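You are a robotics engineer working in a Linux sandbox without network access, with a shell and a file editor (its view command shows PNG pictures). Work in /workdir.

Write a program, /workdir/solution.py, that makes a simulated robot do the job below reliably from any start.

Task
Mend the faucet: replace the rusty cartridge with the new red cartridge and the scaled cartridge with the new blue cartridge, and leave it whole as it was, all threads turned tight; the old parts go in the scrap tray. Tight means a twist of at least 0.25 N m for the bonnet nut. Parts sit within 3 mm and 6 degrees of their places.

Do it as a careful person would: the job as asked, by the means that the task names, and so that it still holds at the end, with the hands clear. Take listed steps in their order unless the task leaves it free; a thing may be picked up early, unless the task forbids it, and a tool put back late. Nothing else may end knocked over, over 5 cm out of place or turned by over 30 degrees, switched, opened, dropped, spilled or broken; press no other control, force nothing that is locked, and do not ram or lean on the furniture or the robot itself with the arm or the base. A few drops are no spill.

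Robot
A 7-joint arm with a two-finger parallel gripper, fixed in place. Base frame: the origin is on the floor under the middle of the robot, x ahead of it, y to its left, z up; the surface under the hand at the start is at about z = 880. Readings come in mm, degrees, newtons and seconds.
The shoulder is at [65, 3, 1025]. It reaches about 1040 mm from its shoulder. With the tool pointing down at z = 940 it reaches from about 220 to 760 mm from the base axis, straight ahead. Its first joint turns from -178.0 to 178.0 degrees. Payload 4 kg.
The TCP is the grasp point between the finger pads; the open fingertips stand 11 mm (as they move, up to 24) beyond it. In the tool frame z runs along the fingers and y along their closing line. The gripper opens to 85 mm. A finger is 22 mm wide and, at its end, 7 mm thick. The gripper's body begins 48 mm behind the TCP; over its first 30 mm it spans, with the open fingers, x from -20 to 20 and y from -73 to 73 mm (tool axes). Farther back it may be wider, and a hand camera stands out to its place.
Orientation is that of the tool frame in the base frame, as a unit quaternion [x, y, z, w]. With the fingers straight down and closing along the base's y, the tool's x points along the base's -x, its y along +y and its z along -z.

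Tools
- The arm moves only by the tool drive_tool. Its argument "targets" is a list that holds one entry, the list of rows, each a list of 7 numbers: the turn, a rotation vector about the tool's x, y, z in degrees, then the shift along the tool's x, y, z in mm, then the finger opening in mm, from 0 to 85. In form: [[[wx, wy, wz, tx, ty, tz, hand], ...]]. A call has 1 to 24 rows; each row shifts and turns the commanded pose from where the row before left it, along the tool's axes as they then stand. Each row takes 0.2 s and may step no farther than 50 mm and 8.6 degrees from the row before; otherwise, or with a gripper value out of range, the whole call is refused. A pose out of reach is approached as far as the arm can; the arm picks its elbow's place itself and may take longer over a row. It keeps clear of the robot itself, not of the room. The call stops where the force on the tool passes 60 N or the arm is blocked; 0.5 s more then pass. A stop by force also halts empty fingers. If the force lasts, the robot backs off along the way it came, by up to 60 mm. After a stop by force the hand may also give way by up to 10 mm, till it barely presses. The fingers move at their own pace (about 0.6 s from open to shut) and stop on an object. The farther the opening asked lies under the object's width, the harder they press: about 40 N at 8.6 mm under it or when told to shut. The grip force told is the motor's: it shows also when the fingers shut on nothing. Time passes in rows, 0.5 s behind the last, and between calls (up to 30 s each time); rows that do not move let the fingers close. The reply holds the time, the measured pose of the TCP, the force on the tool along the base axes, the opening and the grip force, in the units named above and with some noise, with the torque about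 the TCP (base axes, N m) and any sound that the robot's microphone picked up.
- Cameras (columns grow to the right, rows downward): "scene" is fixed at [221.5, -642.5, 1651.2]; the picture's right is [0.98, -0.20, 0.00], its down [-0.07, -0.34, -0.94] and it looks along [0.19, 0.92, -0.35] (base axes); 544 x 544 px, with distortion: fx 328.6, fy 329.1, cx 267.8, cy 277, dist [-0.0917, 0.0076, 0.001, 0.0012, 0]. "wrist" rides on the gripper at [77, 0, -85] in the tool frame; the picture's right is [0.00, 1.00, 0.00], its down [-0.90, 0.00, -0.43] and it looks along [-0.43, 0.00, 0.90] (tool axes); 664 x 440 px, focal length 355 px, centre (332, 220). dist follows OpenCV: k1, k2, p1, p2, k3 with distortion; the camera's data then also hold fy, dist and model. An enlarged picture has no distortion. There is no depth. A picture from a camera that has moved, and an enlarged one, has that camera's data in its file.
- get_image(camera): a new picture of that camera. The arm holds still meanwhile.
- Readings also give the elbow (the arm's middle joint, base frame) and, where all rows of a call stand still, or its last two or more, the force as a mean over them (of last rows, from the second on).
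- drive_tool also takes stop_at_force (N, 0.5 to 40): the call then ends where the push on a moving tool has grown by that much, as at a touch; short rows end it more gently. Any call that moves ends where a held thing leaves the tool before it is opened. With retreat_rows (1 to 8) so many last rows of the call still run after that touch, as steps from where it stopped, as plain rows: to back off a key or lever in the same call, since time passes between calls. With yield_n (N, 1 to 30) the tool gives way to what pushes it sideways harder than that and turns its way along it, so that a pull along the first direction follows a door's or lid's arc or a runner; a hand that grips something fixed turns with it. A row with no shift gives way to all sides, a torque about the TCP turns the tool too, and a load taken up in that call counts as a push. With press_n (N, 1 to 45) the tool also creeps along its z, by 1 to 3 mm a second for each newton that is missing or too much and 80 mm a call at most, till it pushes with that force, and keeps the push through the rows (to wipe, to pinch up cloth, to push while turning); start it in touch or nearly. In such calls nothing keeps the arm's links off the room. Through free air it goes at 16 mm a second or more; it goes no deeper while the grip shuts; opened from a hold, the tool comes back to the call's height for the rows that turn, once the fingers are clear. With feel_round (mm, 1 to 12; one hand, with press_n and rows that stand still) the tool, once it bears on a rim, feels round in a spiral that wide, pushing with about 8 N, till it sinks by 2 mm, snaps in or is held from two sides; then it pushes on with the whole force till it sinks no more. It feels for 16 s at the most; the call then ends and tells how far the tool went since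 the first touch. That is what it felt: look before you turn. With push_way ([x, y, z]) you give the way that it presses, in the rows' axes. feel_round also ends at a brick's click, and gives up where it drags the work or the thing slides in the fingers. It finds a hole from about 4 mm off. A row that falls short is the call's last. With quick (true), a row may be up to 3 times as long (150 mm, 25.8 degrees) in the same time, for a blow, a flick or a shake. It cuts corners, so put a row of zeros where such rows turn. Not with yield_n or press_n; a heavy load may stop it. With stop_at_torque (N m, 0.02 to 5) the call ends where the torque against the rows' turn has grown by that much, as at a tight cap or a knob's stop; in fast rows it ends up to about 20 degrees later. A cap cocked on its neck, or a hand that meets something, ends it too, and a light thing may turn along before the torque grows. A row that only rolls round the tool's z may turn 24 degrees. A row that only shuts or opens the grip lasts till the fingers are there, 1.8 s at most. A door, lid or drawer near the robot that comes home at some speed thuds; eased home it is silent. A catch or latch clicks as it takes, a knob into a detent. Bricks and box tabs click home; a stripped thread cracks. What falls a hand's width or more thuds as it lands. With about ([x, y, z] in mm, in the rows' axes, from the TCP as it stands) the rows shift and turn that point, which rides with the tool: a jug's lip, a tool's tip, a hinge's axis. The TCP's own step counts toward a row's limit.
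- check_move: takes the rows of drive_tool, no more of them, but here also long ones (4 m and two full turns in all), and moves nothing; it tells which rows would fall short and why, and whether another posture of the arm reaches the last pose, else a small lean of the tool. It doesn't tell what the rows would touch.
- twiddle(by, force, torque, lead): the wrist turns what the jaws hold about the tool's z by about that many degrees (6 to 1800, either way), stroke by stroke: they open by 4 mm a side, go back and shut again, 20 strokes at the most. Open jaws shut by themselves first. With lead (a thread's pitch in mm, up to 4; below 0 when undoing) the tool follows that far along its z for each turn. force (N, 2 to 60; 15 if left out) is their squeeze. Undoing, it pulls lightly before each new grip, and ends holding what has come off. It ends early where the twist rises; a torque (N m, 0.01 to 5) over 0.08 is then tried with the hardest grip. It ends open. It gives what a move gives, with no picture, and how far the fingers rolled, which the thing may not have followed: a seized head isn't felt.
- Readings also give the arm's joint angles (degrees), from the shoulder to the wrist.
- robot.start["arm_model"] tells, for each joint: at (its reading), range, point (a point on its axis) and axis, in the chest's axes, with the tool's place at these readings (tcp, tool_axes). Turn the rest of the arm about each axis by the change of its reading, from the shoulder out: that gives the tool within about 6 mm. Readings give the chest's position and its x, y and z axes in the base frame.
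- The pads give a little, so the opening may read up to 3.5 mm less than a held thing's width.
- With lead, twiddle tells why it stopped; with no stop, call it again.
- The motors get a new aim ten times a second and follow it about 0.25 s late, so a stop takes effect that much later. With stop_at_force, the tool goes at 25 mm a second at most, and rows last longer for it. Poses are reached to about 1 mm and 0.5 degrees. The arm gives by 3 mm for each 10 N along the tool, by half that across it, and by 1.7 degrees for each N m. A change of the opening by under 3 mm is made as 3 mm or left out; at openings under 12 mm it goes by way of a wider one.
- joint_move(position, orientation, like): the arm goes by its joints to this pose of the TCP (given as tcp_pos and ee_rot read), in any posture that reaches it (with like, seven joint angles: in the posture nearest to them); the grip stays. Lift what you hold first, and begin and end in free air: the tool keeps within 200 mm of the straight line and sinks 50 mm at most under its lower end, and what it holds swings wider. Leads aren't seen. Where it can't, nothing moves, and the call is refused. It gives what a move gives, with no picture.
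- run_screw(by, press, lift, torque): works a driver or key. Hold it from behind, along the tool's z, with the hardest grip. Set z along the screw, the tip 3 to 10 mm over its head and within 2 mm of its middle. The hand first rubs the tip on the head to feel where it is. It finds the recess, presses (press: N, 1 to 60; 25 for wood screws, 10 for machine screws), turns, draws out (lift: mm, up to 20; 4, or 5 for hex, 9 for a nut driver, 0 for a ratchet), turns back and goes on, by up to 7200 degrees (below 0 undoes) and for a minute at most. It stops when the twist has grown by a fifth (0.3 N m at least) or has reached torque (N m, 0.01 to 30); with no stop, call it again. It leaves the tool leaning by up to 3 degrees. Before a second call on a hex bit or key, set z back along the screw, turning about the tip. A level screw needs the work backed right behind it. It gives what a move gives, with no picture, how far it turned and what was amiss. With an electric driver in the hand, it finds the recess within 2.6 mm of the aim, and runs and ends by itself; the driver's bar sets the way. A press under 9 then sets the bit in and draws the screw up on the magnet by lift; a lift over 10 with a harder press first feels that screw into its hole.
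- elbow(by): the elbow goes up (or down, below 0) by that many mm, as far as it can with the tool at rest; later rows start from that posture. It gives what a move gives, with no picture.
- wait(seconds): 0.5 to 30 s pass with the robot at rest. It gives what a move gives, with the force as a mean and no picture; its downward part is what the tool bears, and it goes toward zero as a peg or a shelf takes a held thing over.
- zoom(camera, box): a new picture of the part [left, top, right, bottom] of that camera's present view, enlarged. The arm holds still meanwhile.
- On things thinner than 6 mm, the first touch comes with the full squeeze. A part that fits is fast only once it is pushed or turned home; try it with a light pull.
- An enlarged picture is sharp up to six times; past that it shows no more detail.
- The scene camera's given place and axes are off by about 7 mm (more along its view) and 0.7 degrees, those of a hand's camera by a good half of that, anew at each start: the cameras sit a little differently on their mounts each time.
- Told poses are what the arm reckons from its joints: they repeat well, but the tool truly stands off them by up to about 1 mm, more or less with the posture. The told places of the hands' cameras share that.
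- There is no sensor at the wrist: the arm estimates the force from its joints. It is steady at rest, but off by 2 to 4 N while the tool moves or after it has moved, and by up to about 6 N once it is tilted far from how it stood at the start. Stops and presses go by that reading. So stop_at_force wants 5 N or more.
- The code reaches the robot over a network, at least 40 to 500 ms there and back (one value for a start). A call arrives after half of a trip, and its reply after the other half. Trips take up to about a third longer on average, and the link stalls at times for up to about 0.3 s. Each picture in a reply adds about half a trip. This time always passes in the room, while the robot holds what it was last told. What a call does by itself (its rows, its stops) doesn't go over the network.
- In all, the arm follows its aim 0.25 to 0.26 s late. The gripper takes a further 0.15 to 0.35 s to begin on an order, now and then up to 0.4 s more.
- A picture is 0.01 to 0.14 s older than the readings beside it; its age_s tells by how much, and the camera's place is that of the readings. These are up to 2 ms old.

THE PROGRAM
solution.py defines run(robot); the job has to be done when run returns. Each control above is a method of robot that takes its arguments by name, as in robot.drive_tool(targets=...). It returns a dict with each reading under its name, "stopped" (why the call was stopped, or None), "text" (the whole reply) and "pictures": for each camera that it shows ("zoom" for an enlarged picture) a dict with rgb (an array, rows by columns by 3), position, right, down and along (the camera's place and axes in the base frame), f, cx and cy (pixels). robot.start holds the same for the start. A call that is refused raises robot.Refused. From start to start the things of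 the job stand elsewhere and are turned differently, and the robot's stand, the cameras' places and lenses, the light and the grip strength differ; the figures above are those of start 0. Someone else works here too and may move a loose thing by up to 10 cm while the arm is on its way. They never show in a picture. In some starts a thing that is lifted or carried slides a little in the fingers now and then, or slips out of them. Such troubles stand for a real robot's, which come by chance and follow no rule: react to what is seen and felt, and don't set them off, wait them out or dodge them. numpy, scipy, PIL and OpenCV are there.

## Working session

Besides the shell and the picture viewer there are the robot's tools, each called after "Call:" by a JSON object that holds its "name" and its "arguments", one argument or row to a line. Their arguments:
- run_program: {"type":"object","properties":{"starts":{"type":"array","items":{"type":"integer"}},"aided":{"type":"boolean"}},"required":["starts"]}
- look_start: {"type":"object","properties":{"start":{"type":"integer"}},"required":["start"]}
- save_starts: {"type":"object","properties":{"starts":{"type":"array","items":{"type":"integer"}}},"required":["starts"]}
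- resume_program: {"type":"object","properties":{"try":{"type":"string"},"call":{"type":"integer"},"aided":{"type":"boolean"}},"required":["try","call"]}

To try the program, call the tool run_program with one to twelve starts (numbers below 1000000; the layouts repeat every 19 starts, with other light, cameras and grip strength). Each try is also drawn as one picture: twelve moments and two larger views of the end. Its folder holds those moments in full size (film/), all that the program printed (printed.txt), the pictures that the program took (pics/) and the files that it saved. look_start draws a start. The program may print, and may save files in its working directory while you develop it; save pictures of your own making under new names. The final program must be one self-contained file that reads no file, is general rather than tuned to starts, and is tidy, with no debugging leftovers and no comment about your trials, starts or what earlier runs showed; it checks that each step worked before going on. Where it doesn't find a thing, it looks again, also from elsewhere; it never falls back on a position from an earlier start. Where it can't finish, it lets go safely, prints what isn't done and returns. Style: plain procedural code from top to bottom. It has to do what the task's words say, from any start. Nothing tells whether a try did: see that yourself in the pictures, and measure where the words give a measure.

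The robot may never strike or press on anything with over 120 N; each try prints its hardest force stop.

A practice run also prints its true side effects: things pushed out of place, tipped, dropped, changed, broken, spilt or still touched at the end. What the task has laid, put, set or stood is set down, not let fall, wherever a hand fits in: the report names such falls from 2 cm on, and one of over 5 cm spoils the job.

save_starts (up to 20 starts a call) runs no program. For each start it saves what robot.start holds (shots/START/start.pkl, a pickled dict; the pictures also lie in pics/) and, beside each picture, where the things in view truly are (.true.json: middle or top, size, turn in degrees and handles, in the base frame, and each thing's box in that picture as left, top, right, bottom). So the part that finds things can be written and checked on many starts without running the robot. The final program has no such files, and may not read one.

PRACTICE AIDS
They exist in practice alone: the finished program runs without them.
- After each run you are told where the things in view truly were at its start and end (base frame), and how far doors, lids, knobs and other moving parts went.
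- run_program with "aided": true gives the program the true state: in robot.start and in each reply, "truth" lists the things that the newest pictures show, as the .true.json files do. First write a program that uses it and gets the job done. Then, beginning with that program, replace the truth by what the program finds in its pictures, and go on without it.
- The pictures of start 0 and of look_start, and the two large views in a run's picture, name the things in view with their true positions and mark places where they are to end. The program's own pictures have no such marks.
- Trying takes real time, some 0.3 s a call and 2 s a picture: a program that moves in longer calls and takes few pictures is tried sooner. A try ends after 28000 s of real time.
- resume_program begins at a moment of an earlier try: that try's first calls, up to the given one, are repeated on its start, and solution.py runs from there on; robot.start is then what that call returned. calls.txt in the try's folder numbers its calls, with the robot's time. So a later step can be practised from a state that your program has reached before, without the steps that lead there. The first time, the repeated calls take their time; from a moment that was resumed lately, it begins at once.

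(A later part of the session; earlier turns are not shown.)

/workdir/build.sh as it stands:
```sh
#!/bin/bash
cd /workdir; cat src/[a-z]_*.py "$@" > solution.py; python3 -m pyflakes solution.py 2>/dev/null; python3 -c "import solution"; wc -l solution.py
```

```bash
cd /workdir && for r in 044_start15 044_start19 044_start10; do echo == $r; grep -E "PRINT|best_grasp.*\{\}|identify.*True|has_slid|DROPPED|feel_to.*False" runs/$r/log.txt | sed -E 's/ +/ /g; s/\(\([^)]*\)( \([^)]*\))*\)//' | cut -c1-190 | head -42; done
```

```text
== 044_start15
 42 55 feel_to [ 581.4 175.05 1035.5 ] -> False at [ 581.2 174.5 1047.3] F [-0.9 -0.3 0.7] 
 49 64 feel_to [ 378.21 174.39 1035.5 ] -> False at [ 378.3 173.6 1047.4] F [-1.2 -0.7 -0.6] 
 113 135 best_grasp hot handle bench [6486] inf -> {} p [ 581.4 175.05 1020.85] z [ 0.21 0. -0.98] yaw 0 w 28.3/45 lay False 
 127 152 feel_to [ 581.7 175.3 1029. ] ax0.5/11.8 -> False at [ 581.7 175.3 1021. ] F [ 0.1 -1.1 -0.5] 
 136 161 has_slid hot handle -> True hold [-28.63 -0.17 37.14] pitch 5.5 | p [581.28 53.52 920.19] ax-14.9/11.7 T[582.0, 54.0, 896.0] yaw164.0 tilt3 z[880.0, 912.0] 
 199 268 best_grasp hot bonnet nut bench [6216] inf -> {} p [581.4 175.05 985.85] z [ 0. 0. -1.] yaw 90 w 42.8/60 lay False 
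 217 291 has_slid hot bonnet nut -> False hold [ 0.11 0. 24.65] pitch -0.2 | p [499.71 53.92 917.78] ax75.4/0.6 T[500.0, 54.0, 906.0] yaw-174.0 tilt1 z[893.0, 920.0] 
 219 294 feel_to [500.25 54.72 899.5 ] ax75.2/0.2 -> False at [501.1 54.9 904.8] F [-0.8 -0.9 -0.2] 
 231 304 best_grasp rusty cartridge tray [162] inf -> {} p [ 581.4 175.05 1005.35] z [ 0. 0. -1.] yaw 90 w 9.6/27 lay False 
 251 325 has_slid rusty cartridge -> False hold [ 0.95 0. 61.55] pitch 0.0 | p [678.53 131.64 985.93] ax89.9/0.1 T[679.0, 133.0, 959.0] yaw180.0 tilt0 z[924.0, 994.0] 
 254 330 feel_to [678.31 131.85 940.4 ] ax89.8/0.2 -> False at [678.4 132. 945.5] F [-1. -0.6 1.8] 
 274 357 best_grasp red cartridge hot  inf -> {} p [298.57 257.7 941.35] z [ 0. 0. -1.] yaw 128 w 9.6/27 lay False 
 287 372 DROPPED red cartridge [ 298.1 257.1 1025.2] 0
 288 373 PRINT Trying again: dropped red cartridge.
 314 410 identify red cartridge [269.81 219.72 897.85] -> True astray T[259.0, 219.0, 896.0] yaw-46.0 tilt80 z[874.0, 919.0] cpu5.4
 318 420 best_grasp red cartridge aside [840] inf -> {} p [240.9 200.58 912.36] z [ 0. 0. -1.] yaw 45 w 9.6/27 lay True 
 338 446 feel_to [287.62 44.69 901.2 ] ax104.7/10.1 -> False at [287.7 44.5 905.8] F [-1.3 -0.5 -0.1] 
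 350 464 identify red cartridge [280.85 71.4 894.84] -> True astray T[279.0, 76.0, 896.0] yaw13.0 tilt80 z[873.0, 920.0] cpu5.8
 352 473 best_grasp red cartridge bench [5376] 7000 -> {} p [286.16 49.68 906.21] z [-0.16 0.57 -0.81] yaw 105 w 9.6/27 lay False 
 372 498 has_slid red cartridge -> False hold [39.89 -0. 48.5 ] pitch -43.7 | p [276.93 76.23 956.5 ] ax135.6/43.9 T[280.0, 73.0, 928.0] yaw34.0 tilt2 z[893.0, 963.0] 
 374 501 feel_to [276.84 77.36 937.47] ax135.8/43.7 -> False at [276.7 77.4 943.4] F [-1.7 -2.6 1.1] 
 387 520 best_grasp red cartridge hot  inf -> {} p [280. 74.35 941.35] z [ 0. 0. -1.] yaw -86 w 9.6/27 lay False 
 402 536 PRINT Trying again: the red cartridge slipped out of the fingers.
 432 576 identify red cartridge [254.81 84.72 897.85] -> True astray T[243.0, 84.0, 896.0] yaw56.0 tilt80 z[872.0, 921.0] cpu5.6
 439 590 best_grasp red cartridge aside [840] inf -> {} p [247.81 82.47 905.78] z [ 0. 0. -1.] yaw 171 w 30.0/47 lay True 
 456 617 feel_to [279.4 74.51 900.06] ax-30.0/10.2 -> False at [280.3 74.4 905.5] F [-1. 0.4 0.4] 
 468 634 identify red cartridge [282.53 72.69 894.82] -> True astray T[283.0, 79.0, 896.0] yaw172.0 tilt80 z[875.0, 918.0] cpu5.9
 472 649 best_grasp red cartridge bench [5304] 7000 -> {} p [306.11 65.61 906.34] z [-0.52 0.27 -0.81] yaw -28 w 9.6/27 lay False 
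 489 672 has_slid red cartridge -> False hold [-38.92 0. 49.12] pitch 43.2 | p [276.37 76.78 956.83] ax-45.0/43.2 T[280.0, 74.0, 928.0] yaw139.0 tilt1 z[893.0, 963.0] 
 491 675 feel_to [276.33 77.7 937.3 ] ax-44.7/43.2 -> False at [276.2 78.1 943.1] F [-1.2 -0.9 1.2] 
 506 697 best_grasp red cartridge hot  inf -> {} p [279.91 74.89 941.35] z [ 0. 0. -1.] yaw -86 w 9.6/27 lay False 
 524 717 has_slid red cartridge -> False hold [ 0.6 0. 61.35] pitch -0.1 | p [ 581.22 174.47 1044.86] ax-45.3/0.6 T[581.0, 175.0, 1018.0] yaw-179.0 tilt0 z[984.0, 1053.0] 
 526 722 feel_to [ 581.1 175.47 1000.2 ] ax-44.9/0.1 -> False at [ 580.9 175.7 1005.2] F [-0.6 -1.7 0.3] 
 539 736 best_grasp hot bonnet nut hot [24] inf -> {} p [500.96 54.59 904.35] z [ 0. 0. -1.] yaw -60 w 42.8/60 lay False 
 559 757 has_slid hot bonnet nut -> False hold [ 0.53 0. 24.45] pitch 0.4 | p [ 581.69 175.59 1051.6 ] ax-45.2/0.5 T[582.0, 175.0, 1041.0] yaw-160.0 tilt0 z[1028.0, 1054.0] 
 561 763 feel_to [580.97 175.59 980.8 ] ax-45.0/0.4 -> False at [580.6 176. 985.5] F [-0.9 -1.7 -0.4] 
 653 919 best_grasp hot handle hot  inf -> {} p [580.44 54.12 905.85] z [-0. -0. -1.] yaw -15 w 28.3/45 lay False 
 667 938 has_slid hot handle -> False hold [ 0.33 0. 26.55] pitch 0.2 | p [ 581.04 172.94 1054.43] ax0.2/0.3 T[603.0, 173.0, 1042.0] yaw180.0 tilt0 z[1028.0, 1056.0] 
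 669 943 feel_to [ 580.77 174.04 1016.4 ] ax-0.0/0.3 -> False at [ 580.5 175.1 1023. ] F [-0.2 -0.2 -0.1] 
 686 966 feel_to [ 581.12 175.03 1035.35] -> False at [ 581.2 174.4 1048.6] F [-0.3 0. -0.6] 
 692 974 PRINT Not finished: side done.
== 044_start19
 40 69 feel_to [ 531.7 175.3 1035.5] -> False at [ 531.9 175.5 1047.6] F [ 0. -1.6 -1. ] 
 46 78 feel_to [ 328.38 174.94 1035.5 ] -> False at [ 328.7 175.1 1047.7] F [-0.5 -1.1 0.7] 
 97 145 best_grasp hot handle bench [5077] inf -> {} p [ 531.7 175.3 1021.15] z [ 0.21 -0. -0.98] yaw -0 w 28.3/45 lay False 
 107 159 feel_to [ 531.8 175.2 1029.6] ax0.1/11.7 -> False at [ 531.8 175.2 1021.6] F [-3.2 -0.3 1.1] 
 110 163 DROPPED hot handle [ 531. 174.8 1075.7] 0
 111 164 PRINT Trying again: dropped hot handle.
 138 204 identify hot handle [700.04 185.12 898.15] -> True astray T[688.0, 194.0, 898.0] yaw-42.0 tilt180 z[884.0, 912.0] cpu6.8
 143 216 best_grasp hot handle aside [792] inf -> {} p [703.94 180.21 908.65] z [-0.03 0. -1. ] yaw 153 w 28.3/45 lay True 
 161 246 feel_to [592.67 51.09 899.32] ax30.2/0.1 -> False at [593.2 51.1 905.5] F [-1.3 0.6 1.8] 
 174 266 identify hot handle [592.62 50.71 894.4 ] -> True astray T[613.0, 55.0, 894.0] yaw-166.0 tilt180 z[880.0, 908.0] cpu6.8
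 178 279 best_grasp hot handle aside [1320] inf -> {} p [615.05 51.75 900.8 ] z [-0.18 0.73 -0.66] yaw 106 w 72.6/85 lay True 
 197 312 feel_to [644.12 28.03 894.42] ax-105.3/42.0 -> False at [644.2 27.9 899.3] F [-0.7 0.1 -3.4] 
 208 329 identify hot handle [666.93 27.13 894.6 ] -> True astray T[642.0, 36.0, 891.0] yaw-17.0 tilt90 z[871.0, 911.0] cpu7.6
 210 339 best_grasp hot handle bench [5300] 9000 -> {} p [642.77 41.22 905.23] z [-0.19 -0.72 -0.67] yaw -105 w 71.6/85 lay False 
 222 361 PRINT Trying again: the hot handle did not come along.
 231 375 identify hot handle [662.28 29.96 894.76] -> True astray T[626.0, 48.0, 891.0] yaw-35.0 tilt90 z[871.0, 911.0] cpu7.3
 236 387 best_grasp hot handle aside [1368] inf -> {} p [628.36 53.12 896.41] z [ 0. 0. -1.] yaw 56 w 72.3/85 lay True 
 250 410 feel_to [607.08 18.58 890.96] ax75.2/1.2 -> False at [606.6 18.7 896.3] F [-2.1 0.9 1. ] 
 264 430 identify hot handle [626.72 7.13 894.74] -> True astray T[606.0, 13.0, 891.0] yaw-16.0 tilt90 z[871.0, 911.0] cpu7.4
 267 443 best_grasp hot handle bench [5322] 13000 -> {} p [606.8 18.65 899.25] z [-0.2 -0.72 -0.67] yaw -106 w 72.4/85 lay False 
 284 473 has_slid hot handle -> False hold [ 9.34 -21.91 17.87] pitch -39.7 | p [603.82 20.22 913.44] ax-142.5/39.8 T[610.0, 25.0, 908.0] yaw-61.0 tilt2 z[893.0, 923.0] 
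 286 477 feel_to [603.55 20.12 894.9 ] ax-142.2/39.7 -> False at [603.1 20.2 900.1] F [-1.1 -0.9 -2.5] 
 349 587 best_grasp hot bonnet nut bench [4152] inf -> {} p [531.7 175.3 986.15] z [ 0. 0. -1.] yaw 90 w 42.8/60 lay False 
 365 611 has_slid hot bonnet nut -> False hold [-0. 0. 24.55] pitch -0.0 | p [519.96 55.16 918.3 ] ax74.8/0.4 T[520.0, 55.0, 907.0] yaw-174.0 tilt0 z[893.0, 920.0] 
 367 615 feel_to [520.32 55.26 899.7 ] ax74.7/0.2 -> False at [520.5 55.2 904.7] F [ 0.7 -1.4 0.8] 
 377 625 best_grasp rusty cartridge tray [162] inf -> {} p [ 531.7 175.3 1005.65] z [ 0. 0. -1.] yaw 90 w 9.6/27 lay False 
 391 642 DROPPED rusty cartridge [ 531.7 176.3 1050.9] 0
 392 644 PRINT Trying again: dropped rusty cartridge.
 420 683 identify rusty cartridge [531.7 175.3 969.15] -> True hot T[532.0, 175.0, 979.0] yaw-180.0 tilt0 z[944.0, 1013.0] cpu35.8
 422 715 best_grasp rusty cartridge tray [162] inf -> {} p [ 531.7 175.3 1006.49] z [ 0. 0. -1.] yaw -105 w 9.6/27 lay False 
 433 730 has_slid rusty cartridge -> False hold [-0.03 0. 61.31] pitch 0.3 | p [706.09 133.17 985.04] ax-125.3/0.5 T[706.0, 133.0, 957.0] yaw160.0 tilt0 z[922.0, 992.0] 
 436 736 feel_to [706.23 132.83 940.46] ax-125.1/0.3 -> False at [705.9 133.2 946.4] F [-0.8 1.2 -0.2] 
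 452 760 best_grasp red cartridge hot  inf -> {} p [367.9 52.2 941.65] z [ 0. 0. -1.] yaw -55 w 9.6/27 lay False 
 467 780 has_slid red cartridge -> False hold [-0.48 0. 61.05] pitch 0.2 | p [ 531.48 175.32 1044.97] ax-89.7/0.4 T[532.0, 175.0, 1018.0] yaw-1.0 tilt0 z[984.0, 1053.0] 
 469 785 feel_to [ 531.32 175.03 1000.2 ] ax-89.5/0.4 -> False at [ 531.4 175.9 1005.4] F [ 0.7 -0.1 0.1] 
 482 800 best_grasp hot bonnet nut hot [24] inf -> {} p [520.79 55.55 904.65] z [-0. -0. -1.] yaw -105 w 42.8/60 lay False 
 501 823 has_slid hot bonnet nut -> False hold [-0.33 0. 25.15] pitch -0.3 | p [ 532.31 174.15 1051.63] ax-90.0/0.2 T[532.0, 174.0, 1040.0] yaw-160.0 tilt0 z[1027.0, 1053.0] 
 503 829 feel_to [531.72 174.83 981.8 ] ax-90.1/0.3 -> False at [531.6 175.3 986.2] F [-4.4 -0.7 1.4] 
 579 979 best_grasp hot handle hot  inf -> {} p [620.61 5.65 906.15] z [-0. 0. -1.] yaw 118 w 28.3/45 lay False 
 590 996 DROPPED hot handle [620.7 5.1 997.8] 0
 591 997 PRINT Trying again: dropped hot handle.
 616 1039 identify hot handle [595.04 -24.88 898.15] -> True astray T[575.0, -34.0, 891.0] yaw16.0 tilt90 z[871.0, 911.0] cpu6.8
== 044_start10
 43 86 feel_to [ 535.76 -216.04 1035.5 ] -> False at [ 535.4 -215.3 1047.3] F [-1. -1.7 1.1] 
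 49 96 feel_to [ 391.75 -72.59 1035.5 ] -> False at [ 391.6 -72.8 1047.4] F [ 0.7 -0.4 0. ] 
 103 182 best_grasp hot handle bench [6575] inf -> {} p [ 535.76 -216.04 1020.85] z [ 0.15 -0.15 -0.98] yaw -45 w 28.3/45 lay False 
 116 204 feel_to [ 535.4 -215.9 1029.6] ax-44.7/12.0 -> False at [ 535.4 -215.9 1021.6] F [ 0.3 0. -0.7] 
 119 208 DROPPED hot handle [ 535.6 -216.3 1076.4] 0
 120 210 PRINT Trying again: dropped hot handle.
 146 254 identify hot handle [ 608.76 -439.31 897.85] -> True astray T[603.0, -459.0, 891.0] yaw74.0 tilt90 z[871.0, 911.0] cpu7.4
 151 268 best_grasp hot handle aside [1512] inf -> {} p [ 603.92 -436.51 903.81] z [ 0.1 -0.18 -0.98] yaw 119 w 48.8/66 lay True 
 169 302 feel_to [ 523.9 -419.39 898.65] ax14.8/12.9 -> False at [ 523.9 -419.3 904.5] F [-0.3 -1.4 1.2] 
 181 322 identify hot handle [ 520.46 -425.23 894.15] -> True astray T[496.0, -414.0, 891.0] yaw-20.0 tilt90 z[871.0, 911.0] cpu7.3
 184 336 best_grasp hot handle bench [6506] 7000 -> {} p [ 498.41 -407.95 898.48] z [-0.26 -0.7 -0.67] yaw -110 w 72.2/85 lay False 
 198 366 has_slid hot handle -> False hold [ 10.46 -21.88 17.41] pitch -42.6 | p [ 519.47 -376.83 914.07] ax175.1/42.6 T[527.0, -378.0, 908.0] yaw-104.0 tilt1 z[894.0, 923.0] 
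 201 372 feel_to [ 518.59 -376.63 894.75] ax175.1/42.6 -> False at [ 518.3 -377. 899.4] F [-0.3 -1.7 -2.1] 
 263 496 best_grasp hot bonnet nut bench [7416] inf -> {} p [ 535.76 -216.04 985.85] z [ 0. 0. -1.] yaw 45 w 42.8/60 lay False 
 279 523 has_slid hot bonnet nut -> False hold [ 0.06 0. 24.45] pitch -0.1 | p [ 450.09 -299.68 918.83] ax29.7/0.5 T[450.0, -300.0, 907.0] yaw136.0 tilt1 z[894.0, 921.0] 
 281 528 feel_to [ 449.86 -299.83 899.3 ] ax29.8/0.2 -> False at [ 450.4 -299.6 904.6] F [-0.4 -1.3 0.7] 
 291 540 best_grasp rusty cartridge tray [162] inf -> {} p [ 535.76 -216.04 1005.35] z [ 0. 0. -1.] yaw 60 w 9.6/27 lay False 
 309 566 has_slid rusty cartridge -> False hold [ 0.38 0. 60.95] pitch -0.2 | p [ 623.88 -302.86 985.02] ax65.4/0.5 T[623.0, -304.0, 959.0] yaw140.0 tilt0 z[924.0, 994.0] 
 331 608 best_grasp red cartridge hot  inf -> {} p [450.24 41.91 941.35] z [ 0. 0. -1.] yaw 35 w 9.6/27 lay False 
 345 630 has_slid red cartridge -> False hold [-0.08 0. 61.85] pitch -0.1 | p [ 535.84 -215.21 1046.19] ax30.5/0.2 T[535.0, -216.0, 1019.0] yaw136.0 tilt0 z[984.0, 1054.0] 
 347 636 feel_to [ 535.93 -215.85 1000.7 ] ax30.3/0.2 -> False at [ 535.8 -215.8 1005.7] F [-0.2 0.1 1.3] 
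 359 653 best_grasp hot bonnet nut hot [24] inf -> {} p [ 450.34 -299.68 904.35] z [-0. -0. -1.] yaw 30 w 42.8/60 lay False 
 362 657 PRINT Trying again: the hot bonnet nut has moved.
 365 660 PRINT Trying again: the hot bonnet nut has moved.
 394 709 identify hot bonnet nut [ 498.76 -339.31 897.85] -> True bench T[496.0, -334.0, 893.0] yaw137.0 tilt0 z[880.0, 906.0] cpu5.0
 399 720 best_grasp hot bonnet nut hot [24] inf -> {} p [ 497.19 -333.87 904.35] z [ 0. 0. -1.] yaw 175 w 42.8/60 lay False 
 410 739 DROPPED hot bonnet nut [ 496.4 -333.6 1047.8] 2
 411 740 PRINT Trying again: dropped hot bonnet nut.
 438 790 identify hot bonnet nut [ 463.76 -339.31 897.85] -> True bench T[468.0, -341.0, 893.0] yaw131.0 tilt0 z[880.0, 906.0] cpu4.8
 443 802 best_grasp hot bonnet nut hot [24] inf -> {} p [ 469.19 -341. 904.35] z [ 0. 0. -1.] yaw -170 w 42.8/60 lay False 
 458 826 has_slid hot bonnet nut -> False hold [ 0.01 0. 24.55] pitch 0.1 | p [ 536.18 -215.76 1051.37] ax-150.1/0.3 T[535.0, -217.0, 1040.0] yaw151.0 tilt0 z[1027.0, 1053.0] 
 460 833 feel_to [ 535.8 -215.97 980.9 ] ax-150.2/0.2 -> False at [ 536.1 -215.9 986. ] F [-1.3 -2.6 1.5] 
 547 1012 best_grasp hot handle hot  inf -> {} p [ 522.27 -398.89 905.85] z [-0. -0. -1.] yaw 75 w 28.3/45 lay False 
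 566 1041 has_slid hot handle -> False hold [-0.17 -0. 25.75] pitch -0.1 | p [ 535.55 -216.34 1052.67] ax-46.1/0.5 T[550.0, -232.0, 1041.0] yaw135.0 tilt0 z[1027.0, 1055.0] 
 568 1047 feel_to [ 535.79 -216.33 1015.6 ] ax-46.4/0.4 -> False at [ 535.7 -216. 1022.2] F [-1.3 -1.8 0.9] 
 582 1068 feel_to [ 535.76 -216.04 1035.35] -> False at [ 535.9 -215.8 1048.2] F [-1.7 -0.2 0.6] 
 588 1077 PRINT Not finished: side done.
```

```bash
cd /workdir && cat src/e_fit.py src/f_faucet.py; ./build.sh dev/trace.py
```

```text
# ---------------------------------------------------------------- fitting outlines

def edge_field(view, blur):
    """Thin edges as doubled-angle vectors, blurred so that a clear edge reads 1 along its line."""
    if 'edges' not in view:
        light = light_and_slope(view)[0]
        dx, dy = cv2.Sobel(light, -1, 1, 0) / 8, cv2.Sobel(light, -1, 0, 1) / 8
        field = np.dstack([(dx * dx - dy * dy).mean(-1), (2 * dx * dy).mean(-1)])
        size = np.linalg.norm(field, axis=-1) + 1e-9
        half = np.arctan2(field[..., 1], field[..., 0]) / 2
        across = np.dstack([np.cos(half), np.sin(half)])
        pixels = np.dstack(np.meshgrid(np.arange(size.shape[1]), np.arange(size.shape[0])))
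        crest = (size >= sample(size, pixels + across)) & (size > sample(size, pixels - across))
        weight = crest * size / (size + 0.06 ** 2) * np.abs(across).max(-1) ** -1
        view['edges'] = {0: (field * (weight / size)[..., None]).astype(np.float32)}
    blur = round(blur * 2) / 2
    if blur not in view['edges']:
        view['edges'][blur] = cv2.GaussianBlur(view['edges'][0], (0, 0), blur) * np.float32(2.5 * blur)
    return view['edges'][blur]


def lever_edges(shape):
    """Points and tangents along the rim of the shape's lever, if it has one."""
    points, tangents = [np.zeros((0, 3))], [np.zeros((0, 3))]
    corners = shape.get('lever', ())
    for start, end in zip(corners, corners[1:]):
        points.append(np.linspace(start, end, int(np.linalg.norm(end - start) / 1.5) + 2))
        tangents.append(np.tile(unit(end - start), (len(points[-1]), 1)))
    return np.vstack(points), np.vstack(tangents)


def outline(shape, eye):
    """Points and tangents of the shape's edges that show from the eye, all in the shape's axes."""
    points, tangents = ([edges] for edges in lever_edges(shape))
    circles = list(shape['circles'])
    off_axis = max(np.hypot(eye[0], eye[1]), 1.0)
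    for low, high, radius in shape['drums']:
        circles += [(low, radius), (high, radius)]
        graze = np.degrees(np.arccos(min(radius / off_axis, 1.0)))
        heights = np.arange(low + 1, high, 2.0 * np.linalg.norm(eye) / off_axis)
        for side in (-graze, graze) if graze > 30 else ():
            points.append(radius * heading(bearing(eye) + side) + heights[:, None] * UP)
            tangents.append(np.tile(UP, (len(heights), 1)))
    for height, radius in circles:
        ring = heading(np.linspace(0, 360, int(radius * 2.5) + 12, endpoint=False))
        if shape is HANDLE and height == shape['drums'][-1][1]:         # its shoulder is rounded
            ring = ring[ring @ unit(eye * [1, 1, 0]) < 0.25 + (eye[2] > 0.97 * np.linalg.norm(eye))]
        points.append(radius * ring + height * UP)
        tangents.append(np.cross(UP, ring))
    points, tangents = np.vstack(points), np.vstack(tangents)
    sight = (eye - points) / np.linalg.norm(eye - points, axis=1, keepdims=True)
    rays = points[:, None] + np.arange(0.8, 75, 1.2)[:, None] * sight[:, None]
    out = np.hypot(rays[..., 0], rays[..., 1])
    shows = np.ones(len(points), bool)
    for low, high, radius in shape['drums']:
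        shows &= ~((out < radius - 0.25) & (rays[..., 2] > low + 0.1) & (rays[..., 2] < high - 0.1)).any(1)
    return points[shows], tangents[shows]


def in_sight(view, points):
    """Which points lie in the picture and not behind the hand's own fingers."""
    p, R, width = view['hand']
    eye, local = (view['p'] - p) @ R, (points - p) @ R
    rays = local[:, None] + np.linspace(0, 0.9, 60)[:, None] * (eye - local)[:, None]
    x, y, z = np.abs(rays[..., 0]), np.abs(rays[..., 1]) - width / 2, rays[..., 2] - fingertip(width)
    pad = (x < 12) & (y > -0.5) & (y < 15) & (z < 1)
    link = (x < 20) & (y > 2) & (y < 45) & (z < -36)
    return in_picture(view, project(view, points), 4) & ~(pad | link).any(1)


def seen_outline(view, shape, foot, axes):
    """The outline in the base frame, as far as it is in sight."""
    points, tangents = outline(shape, (view['p'] - foot) @ axes)
    points, tangents = foot + points @ axes.T, tangents @ axes.T
    shows = in_sight(view, points)
    return points[shows], tangents[shows]


def agreement(view, points, tangents, slack):
    """Share of an outline that lies on edges of its own direction, within about `slack` mm."""
    pixels = project(view, points)
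    along = project(view, points + 0.5 * tangents) - pixels
    x, y = along[..., 0], along[..., 1]
    wanted = np.stack([y * y - x * x, -2 * x * y], -1) / (x * x + y * y + 1e-9)[..., None]
    depth = (points.reshape(-1, 3).mean(0) - view['p']) @ view['R'][:, 2]
    field = edge_field(view, np.clip(slack * view['f'][0] / max(depth, 50), 1, 12))
    return np.clip((sample(field, pixels) * wanted).sum(-1), -0.5, 1).mean(-1)


def fit_shift(view, shape, foot, axes, reach, plane=np.eye(3)):
    """Slide the shape, in the plane of two axes, to where it roughly fits best: share, foot and axes."""
    points, tangents = seen_outline(view, shape, foot, axes)
    if len(points) < 30:
        return 0.0, foot, axes
    pitch = max(0.75, reach / 16)
    shifts = level_grid(np.zeros(3), reach, pitch).reshape(-1, 3) @ plane.T
    shares = agreement(view, points + shifts[:, None], tangents, 0.7 * pitch)
    return float(shares.max()), foot + shifts[shares.argmax()], axes


def fit_finely(views, shape, foot, axes, shifts, turns=(), slacks=(0.6, 0.3)):
    """Refine a pose along some directions and about some axes: share, foot and axes."""
    share, count = 0.0, len(shifts)
    shifts, turns = np.reshape(shifts, (-1, 3)), np.reshape(turns, (-1, 3))
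    for slack in slacks:
        outlines = [(view, *seen_outline(view, shape, foot, axes)) for view in views]
        outlines = [entry for entry in outlines if len(entry[1]) >= 30]
        if not outlines:
            return 0.0, foot, axes
        middle = outlines[0][1].mean(0)

        def misfit(x):
            Q, moved = turn(2 * x[count:] @ turns), middle + x[:count] @ shifts
            return -np.mean([agreement(view, moved + (points - middle) @ Q.T, tangents @ Q.T, slack)
                             for view, points, tangents in outlines])

        simplex = slack * np.eye(count + len(turns) + 1, count + len(turns), -1)
        best = minimize(misfit, simplex[0], method='Nelder-Mead',
                        options={'initial_simplex': simplex, 'xatol': 0.03, 'fatol': 1e-3})
        Q = turn(2 * best.x[count:] @ turns)
        share, foot, axes = -best.fun, middle + best.x[:count] @ shifts + Q @ (foot - middle), Q @ axes
    return share, foot, axes


def fit_lever(view, foot, axes, reach):
    """The handle's axes, spun by up to `reach` to where its lever shows."""
    points, tangents = lever_edges(HANDLE)
    spun = np.array([axes @ turn(angle * UP) for angle in np.arange(-reach, reach + 0.5, 1.0)]).transpose(0, 2, 1)
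    return spun[agreement(view, foot + points @ spun, tangents @ spun, 0.6).argmax()].T


def fit_nearby(view, shape, foot, axes, reach):
    """Fit a part that is within reach of where it is thought to be, on the same level: share, foot and axes."""
    level = np.eye(3)[:2]
    if shape is HANDLE and axes[2, 2] > 0.999:
        hub = {key: shape[key] for key in ('drums', 'circles')}
        foot = fit_shift(view, hub, foot, axes, reach)[1]
        return fit_finely([view], shape, foot, fit_lever(view, foot, axes, 180), level, [UP])
    return fit_finely([view], shape, *fit_shift(view, shape, foot, axes, reach)[1:], level)


def fit_anyhow(views, shape, spot, levels):
    """Fit a part near the spot in any of its rest poses, its lowest point at one of the levels: share, foot and axes."""
    shifts = np.vstack([level_grid(level * UP, 24, 2.4).reshape(-1, 3) for level in levels])
    fits = []
    for spin, tilt in shape['rests']:
        rough = []
        for yaw in range(0, 360, 10) if tilt % 180 or shape is HANDLE else [0]:
            axes = Rotation.from_euler('zyz', [spin, tilt, yaw], degrees=True).as_matrix()
            points = part_points(shape, np.zeros(3), axes)
            foot = at_height(spot - axes[:, 2] * min(shape['top'] / 2, 25), -points[:, 2].min())
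            shares = np.zeros(len(shifts))
            for view in views:
                points, tangents = seen_outline(view, shape, foot + shifts.mean(0), axes)
                if len(points) >= 30:
                    shares += agreement(view, points[::3] + (shifts - shifts.mean(0))[:, None], tangents[::3], 1.5)
            rough.append((shares.max(), foot + shifts[shares.argmax()], axes))
        fits += sorted(rough, key=lambda fit: -fit[0])[:3]
    fits = [fit_finely(views, shape, foot, axes, np.eye(3), axes.T[:3 if shape is HANDLE else 2], (1.2, 0.6, 0.3))
            for _, foot, axes in sorted(fits, key=lambda fit: -fit[0])[:14]]
    return max(fits, key=by_first)


# ---------------------------------------------------------------- finding the faucet

def guess_faucet(view):
    """Places of the red and the blue cap in a far view: a valve's spacing apart, on a dark stand."""
    z = S['bench'] + CAP_HEIGHT
    spots = {}
    for colour in ('red', 'blue'):
        shade = tint(view['rgb'], colour)
        around = cv2.medianBlur(np.clip(shade * 100 + 100, 0, 255).astype(np.uint8), 21) / np.float32(100) - 1
        pixels, heights = peaks(cv2.GaussianBlur(shade, (0, 0), 1.2) - around, 0.2, 400)
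        spots[colour] = [(point, min(height, 0.6)) for point, height in zip(on_plane(view, pixels, z), heights)
                         if apart(point, SHOULDER) < 800][:40]
    light = cv2.GaussianBlur(view['rgb'][..., 0].astype(np.float32), (0, 0), 0.7)
    guesses = []
    for hot, redness in spots['red']:
        for cold, blueness in spots['blue']:
            error = apart(hot, cold) - VALVE_SPACING
            if abs(error) > 25:
                continue
            line = at_height((hot + cold) / 2, S['bench']) + np.linspace(-120, 120, 25)[:, None] * unit(hot - cold)
            near = np.cross(UP, unit(hot - cold))
            near *= np.sign(near @ (view['p'] - hot))
            wall = project(view, np.stack([line + 38 * near + height * UP for height in (15, 25, 35)]))
            bench = project(view, np.stack([line + out * near for out in (70, 85)]))
            if in_picture(view, wall).all():
                dark = 1 - np.median(sample(light, wall)) / max(np.median(sample(light, bench)), 1)
                score = np.sqrt(redness * blueness) * np.exp(-(error / 16) ** 2 / 2) * max(dark, 0) ** 2
                guesses.append((score, hot, cold))
    return [guess[1:] for guess in sorted(guesses, key=lambda guess: -guess[0]) if guess[0] > 0.08]


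def find_disc(view, near, radius, colour, reach):
    """Middle of the level coloured disc of this radius that lies within reach of a point, or None."""
    pitch = 0.25 if reach < 20 else 0.5
    grid = level_grid(near, reach + 2 * radius, pitch)
    shade = cv2.GaussianBlur(sample(tint(view['rgb'], colour), project(view, grid)), (0, 0), 0.4 / pitch)
    distance = np.linalg.norm(level_grid(np.zeros(3), radius + 4, pitch), axis=-1)
    inner, outer = distance < radius - 1, (distance > radius + 1) & (distance < radius + 4)
    kernel = (inner / inner.sum() - outer / outer.sum()).astype(np.float32)
    pixels, _ = peaks(cv2.filter2D(shade, -1, kernel), 0.15, 5, int(radius / pitch))
    for column, row in pixels:
        distance = np.linalg.norm(grid - grid[row, column], axis=-1)
        low = np.median(shade[(distance > radius + 1.5) & (distance < radius + 4)])
        high = np.median(shade[distance < radius - 1.5])
        weight = np.clip((shade - low) / max(high - low, 1e-3) * 2.5 - 0.75, 0, 1) * (distance < radius + 2.5)
        area = weight.sum() * pitch ** 2 / (np.pi * radius ** 2)
        if 0.75 < area < 1.3:
            middle = (grid * weight[..., None]).sum((0, 1)) / weight.sum()
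            rim = np.array([middle + (radius + 1) * heading(angle) for angle in range(0, 360, 45)])
            if apart(middle, near) < reach and in_picture(view, project(view, rim)).all():
                return middle
    return None


def new_part(name, shape, side, foot, axes, place, colour=None):
    part = {'name': name, 'shape': shape, 'side': side, 'foot': foot, 'axes': axes, 'place': place,
            'colour': colour, 'tries': 0}
    S['parts'].append(part)
    return part


def build_faucet(hot, cold):
    """Set up the valves and their parts under these two caps."""
    S['parts'], S['valves'] = [], {}
    for side, colour, worn, cap, other in (('hot', 'red', 'rusty', hot, cold), ('cold', 'blue', 'scaled', cold, hot)):
        valve = S['valves'][side] = {'colour': colour}
        for key, name, shape in (('seat', f'{side} valve', SEAT), ('old', f'{worn} cartridge', CARTRIDGE),
                                 ('nut', f'{side} bonnet nut', NUT), ('handle', f'{side} handle', HANDLE)):
            foot = at_height(cap, S['bench'] + shape['seated'])
            valve[key] = new_part(name, shape, side, foot, turn(bearing(cap - other) * UP), side)
        valve['new'] = new_part(f'{colour} cartridge', CARTRIDGE, side, foot, np.eye(3), 'lost', colour)


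def cap_of(side):
    return at_height(S['valves'][side]['seat']['foot'], S['bench'] + CAP_HEIGHT)


def hover_over(hot, cold, yaw):
    """Go to a high place from which the wrist camera overlooks both valves."""
    p, R = cold + 0.3 * (hot - cold), hand_axes(yaw)
    swing_to(at_height(p, min(S['bench'] + 320, ceiling(p, R))), R)


def find_faucet():
    """Find both caps from afar, and make sure of them from above."""
    move(at_height(S['p'], max(S['p'][2], min(S['bench'] + 320, ceiling(S['p'], S['R'])))))
    for aside in (None, -35, 35, 0):
        if aside is not None:
            swing_to(at_height(SHOULDER + 300 * heading(aside), S['bench'] + 400), hand_axes(aside))
        for hot, cold in (guess_faucet(look_from_afar()) + guess_faucet(look()))[:3]:
            try:
                hover_over(hot, cold, bearing(hot - cold) - 90)
            except S['robot'].Refused:
                continue
            view = look()
            hot, cold = find_disc(view, hot, CAP_RADIUS, 'red', 60), find_disc(view, cold, CAP_RADIUS, 'blue', 60)
            if hot is not None and cold is not None and abs(apart(hot, cold) - VALVE_SPACING) < 20:
                return build_faucet(hot, cold)
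    raise Trouble('the faucet is not to be seen')


def sight_caps():
    """Pictures of the caps from many sides: which cap, the view, and its pixel."""
    line, near = faucet_line(), azimuth(cap_of('cold'))
    stops = [(S['p'], line + roll) for roll in (-90, 0, 90)]
    stops += [(cap_of('cold') + 105 * UP, near + roll) for roll in (120, 0, -120)]
    stops += [(cap_of('cold') + 32 * UP, near + roll) for roll in (-120, 0, 120)]
    stops += [(cap_of('hot') + 32 * UP, azimuth(cap_of('hot')) + roll) for roll in (120, 0, -120)]
    sightings = []
    for p, yaw in stops:
        travel(p, hand_axes(yaw))
        view = look()
        for index, side in enumerate(S['valves']):
            cap = find_disc(view, cap_of(side), CAP_RADIUS, S['valves'][side]['colour'], 25)
            if cap is not None:
                sightings.append((index, view, project(view, cap)))
    return sightings


def fit_mount(sightings):
    """Work out how the wrist camera truly sits, so that all sightings meet. Tells how well they do."""
    z = S['bench'] + CAP_HEIGHT
    views = [view for _, view, _ in sightings]
    told = np.linalg.lstsq(np.vstack([np.hstack([view['reading'][1], np.eye(3, 2)]) for view in views]),
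                           np.hstack([view['told'][0] - view['reading'][0] for view in views]))[0]
    S['eye'], S['eye_offset'] = told[:3], at_height(told[3:], 0)

    def misses(x):
        found = []
        for index, view, pixel in sightings:
            cap = at_height(x[6 + 2 * index:], z)
            miss = on_plane(on_hand(view, *hand_in(view), x[:6]), pixel, z) - cap
            found.extend(miss[:2] / (0.1 + np.linalg.norm(view['p'] - cap) / 800))
        return np.concatenate([found, x[:3] / 0.6, x[3:6] / 4])

    best = least_squares(misses, [*S['mount'], *cap_of('hot')[:2], *cap_of('cold')[:2]], loss='soft_l1')
    S['mount'] = best.x[:6]
    build_faucet(best.x[6:8] @ np.eye(2, 3), best.x[8:] @ np.eye(2, 3))
    return np.quantile(np.abs(best.fun), 0.85)


def touch_cap(side):
    """Set the shut fingertips on a handle's cap. Tells whether they met it."""
    cap = cap_of(side)
    S['grip'] = 0
    travel(cap + (TIP + 14) * UP, hand_axes(azimuth(cap)))
    set_grip(0)
    return not feel_to(cap + (TIP - 12) * UP, force=6)


def measure_faucet():
    """Find the valves to a fraction of a millimetre, their height by touch."""
    for _ in range(3):
        find_faucet()
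        sightings = sight_caps()
        if len(sightings) < 10 or fit_mount(sightings) > 4:
            continue
        S['touches'] = {}
        for side in S['valves']:
            if touch_cap(side):
                S['touches'][side] = S['p'][2]
            move(cap_of(side) + (TIP + 20) * UP)
        set_grip(85)
        if len(S['touches']) == 2:
            S['bench'] = np.mean(list(S['touches'].values())) - TIP - CAP_HEIGHT
            fit_mount(sightings)
            return
    raise Trouble('the valves cannot be measured')


1861 solution.py
```

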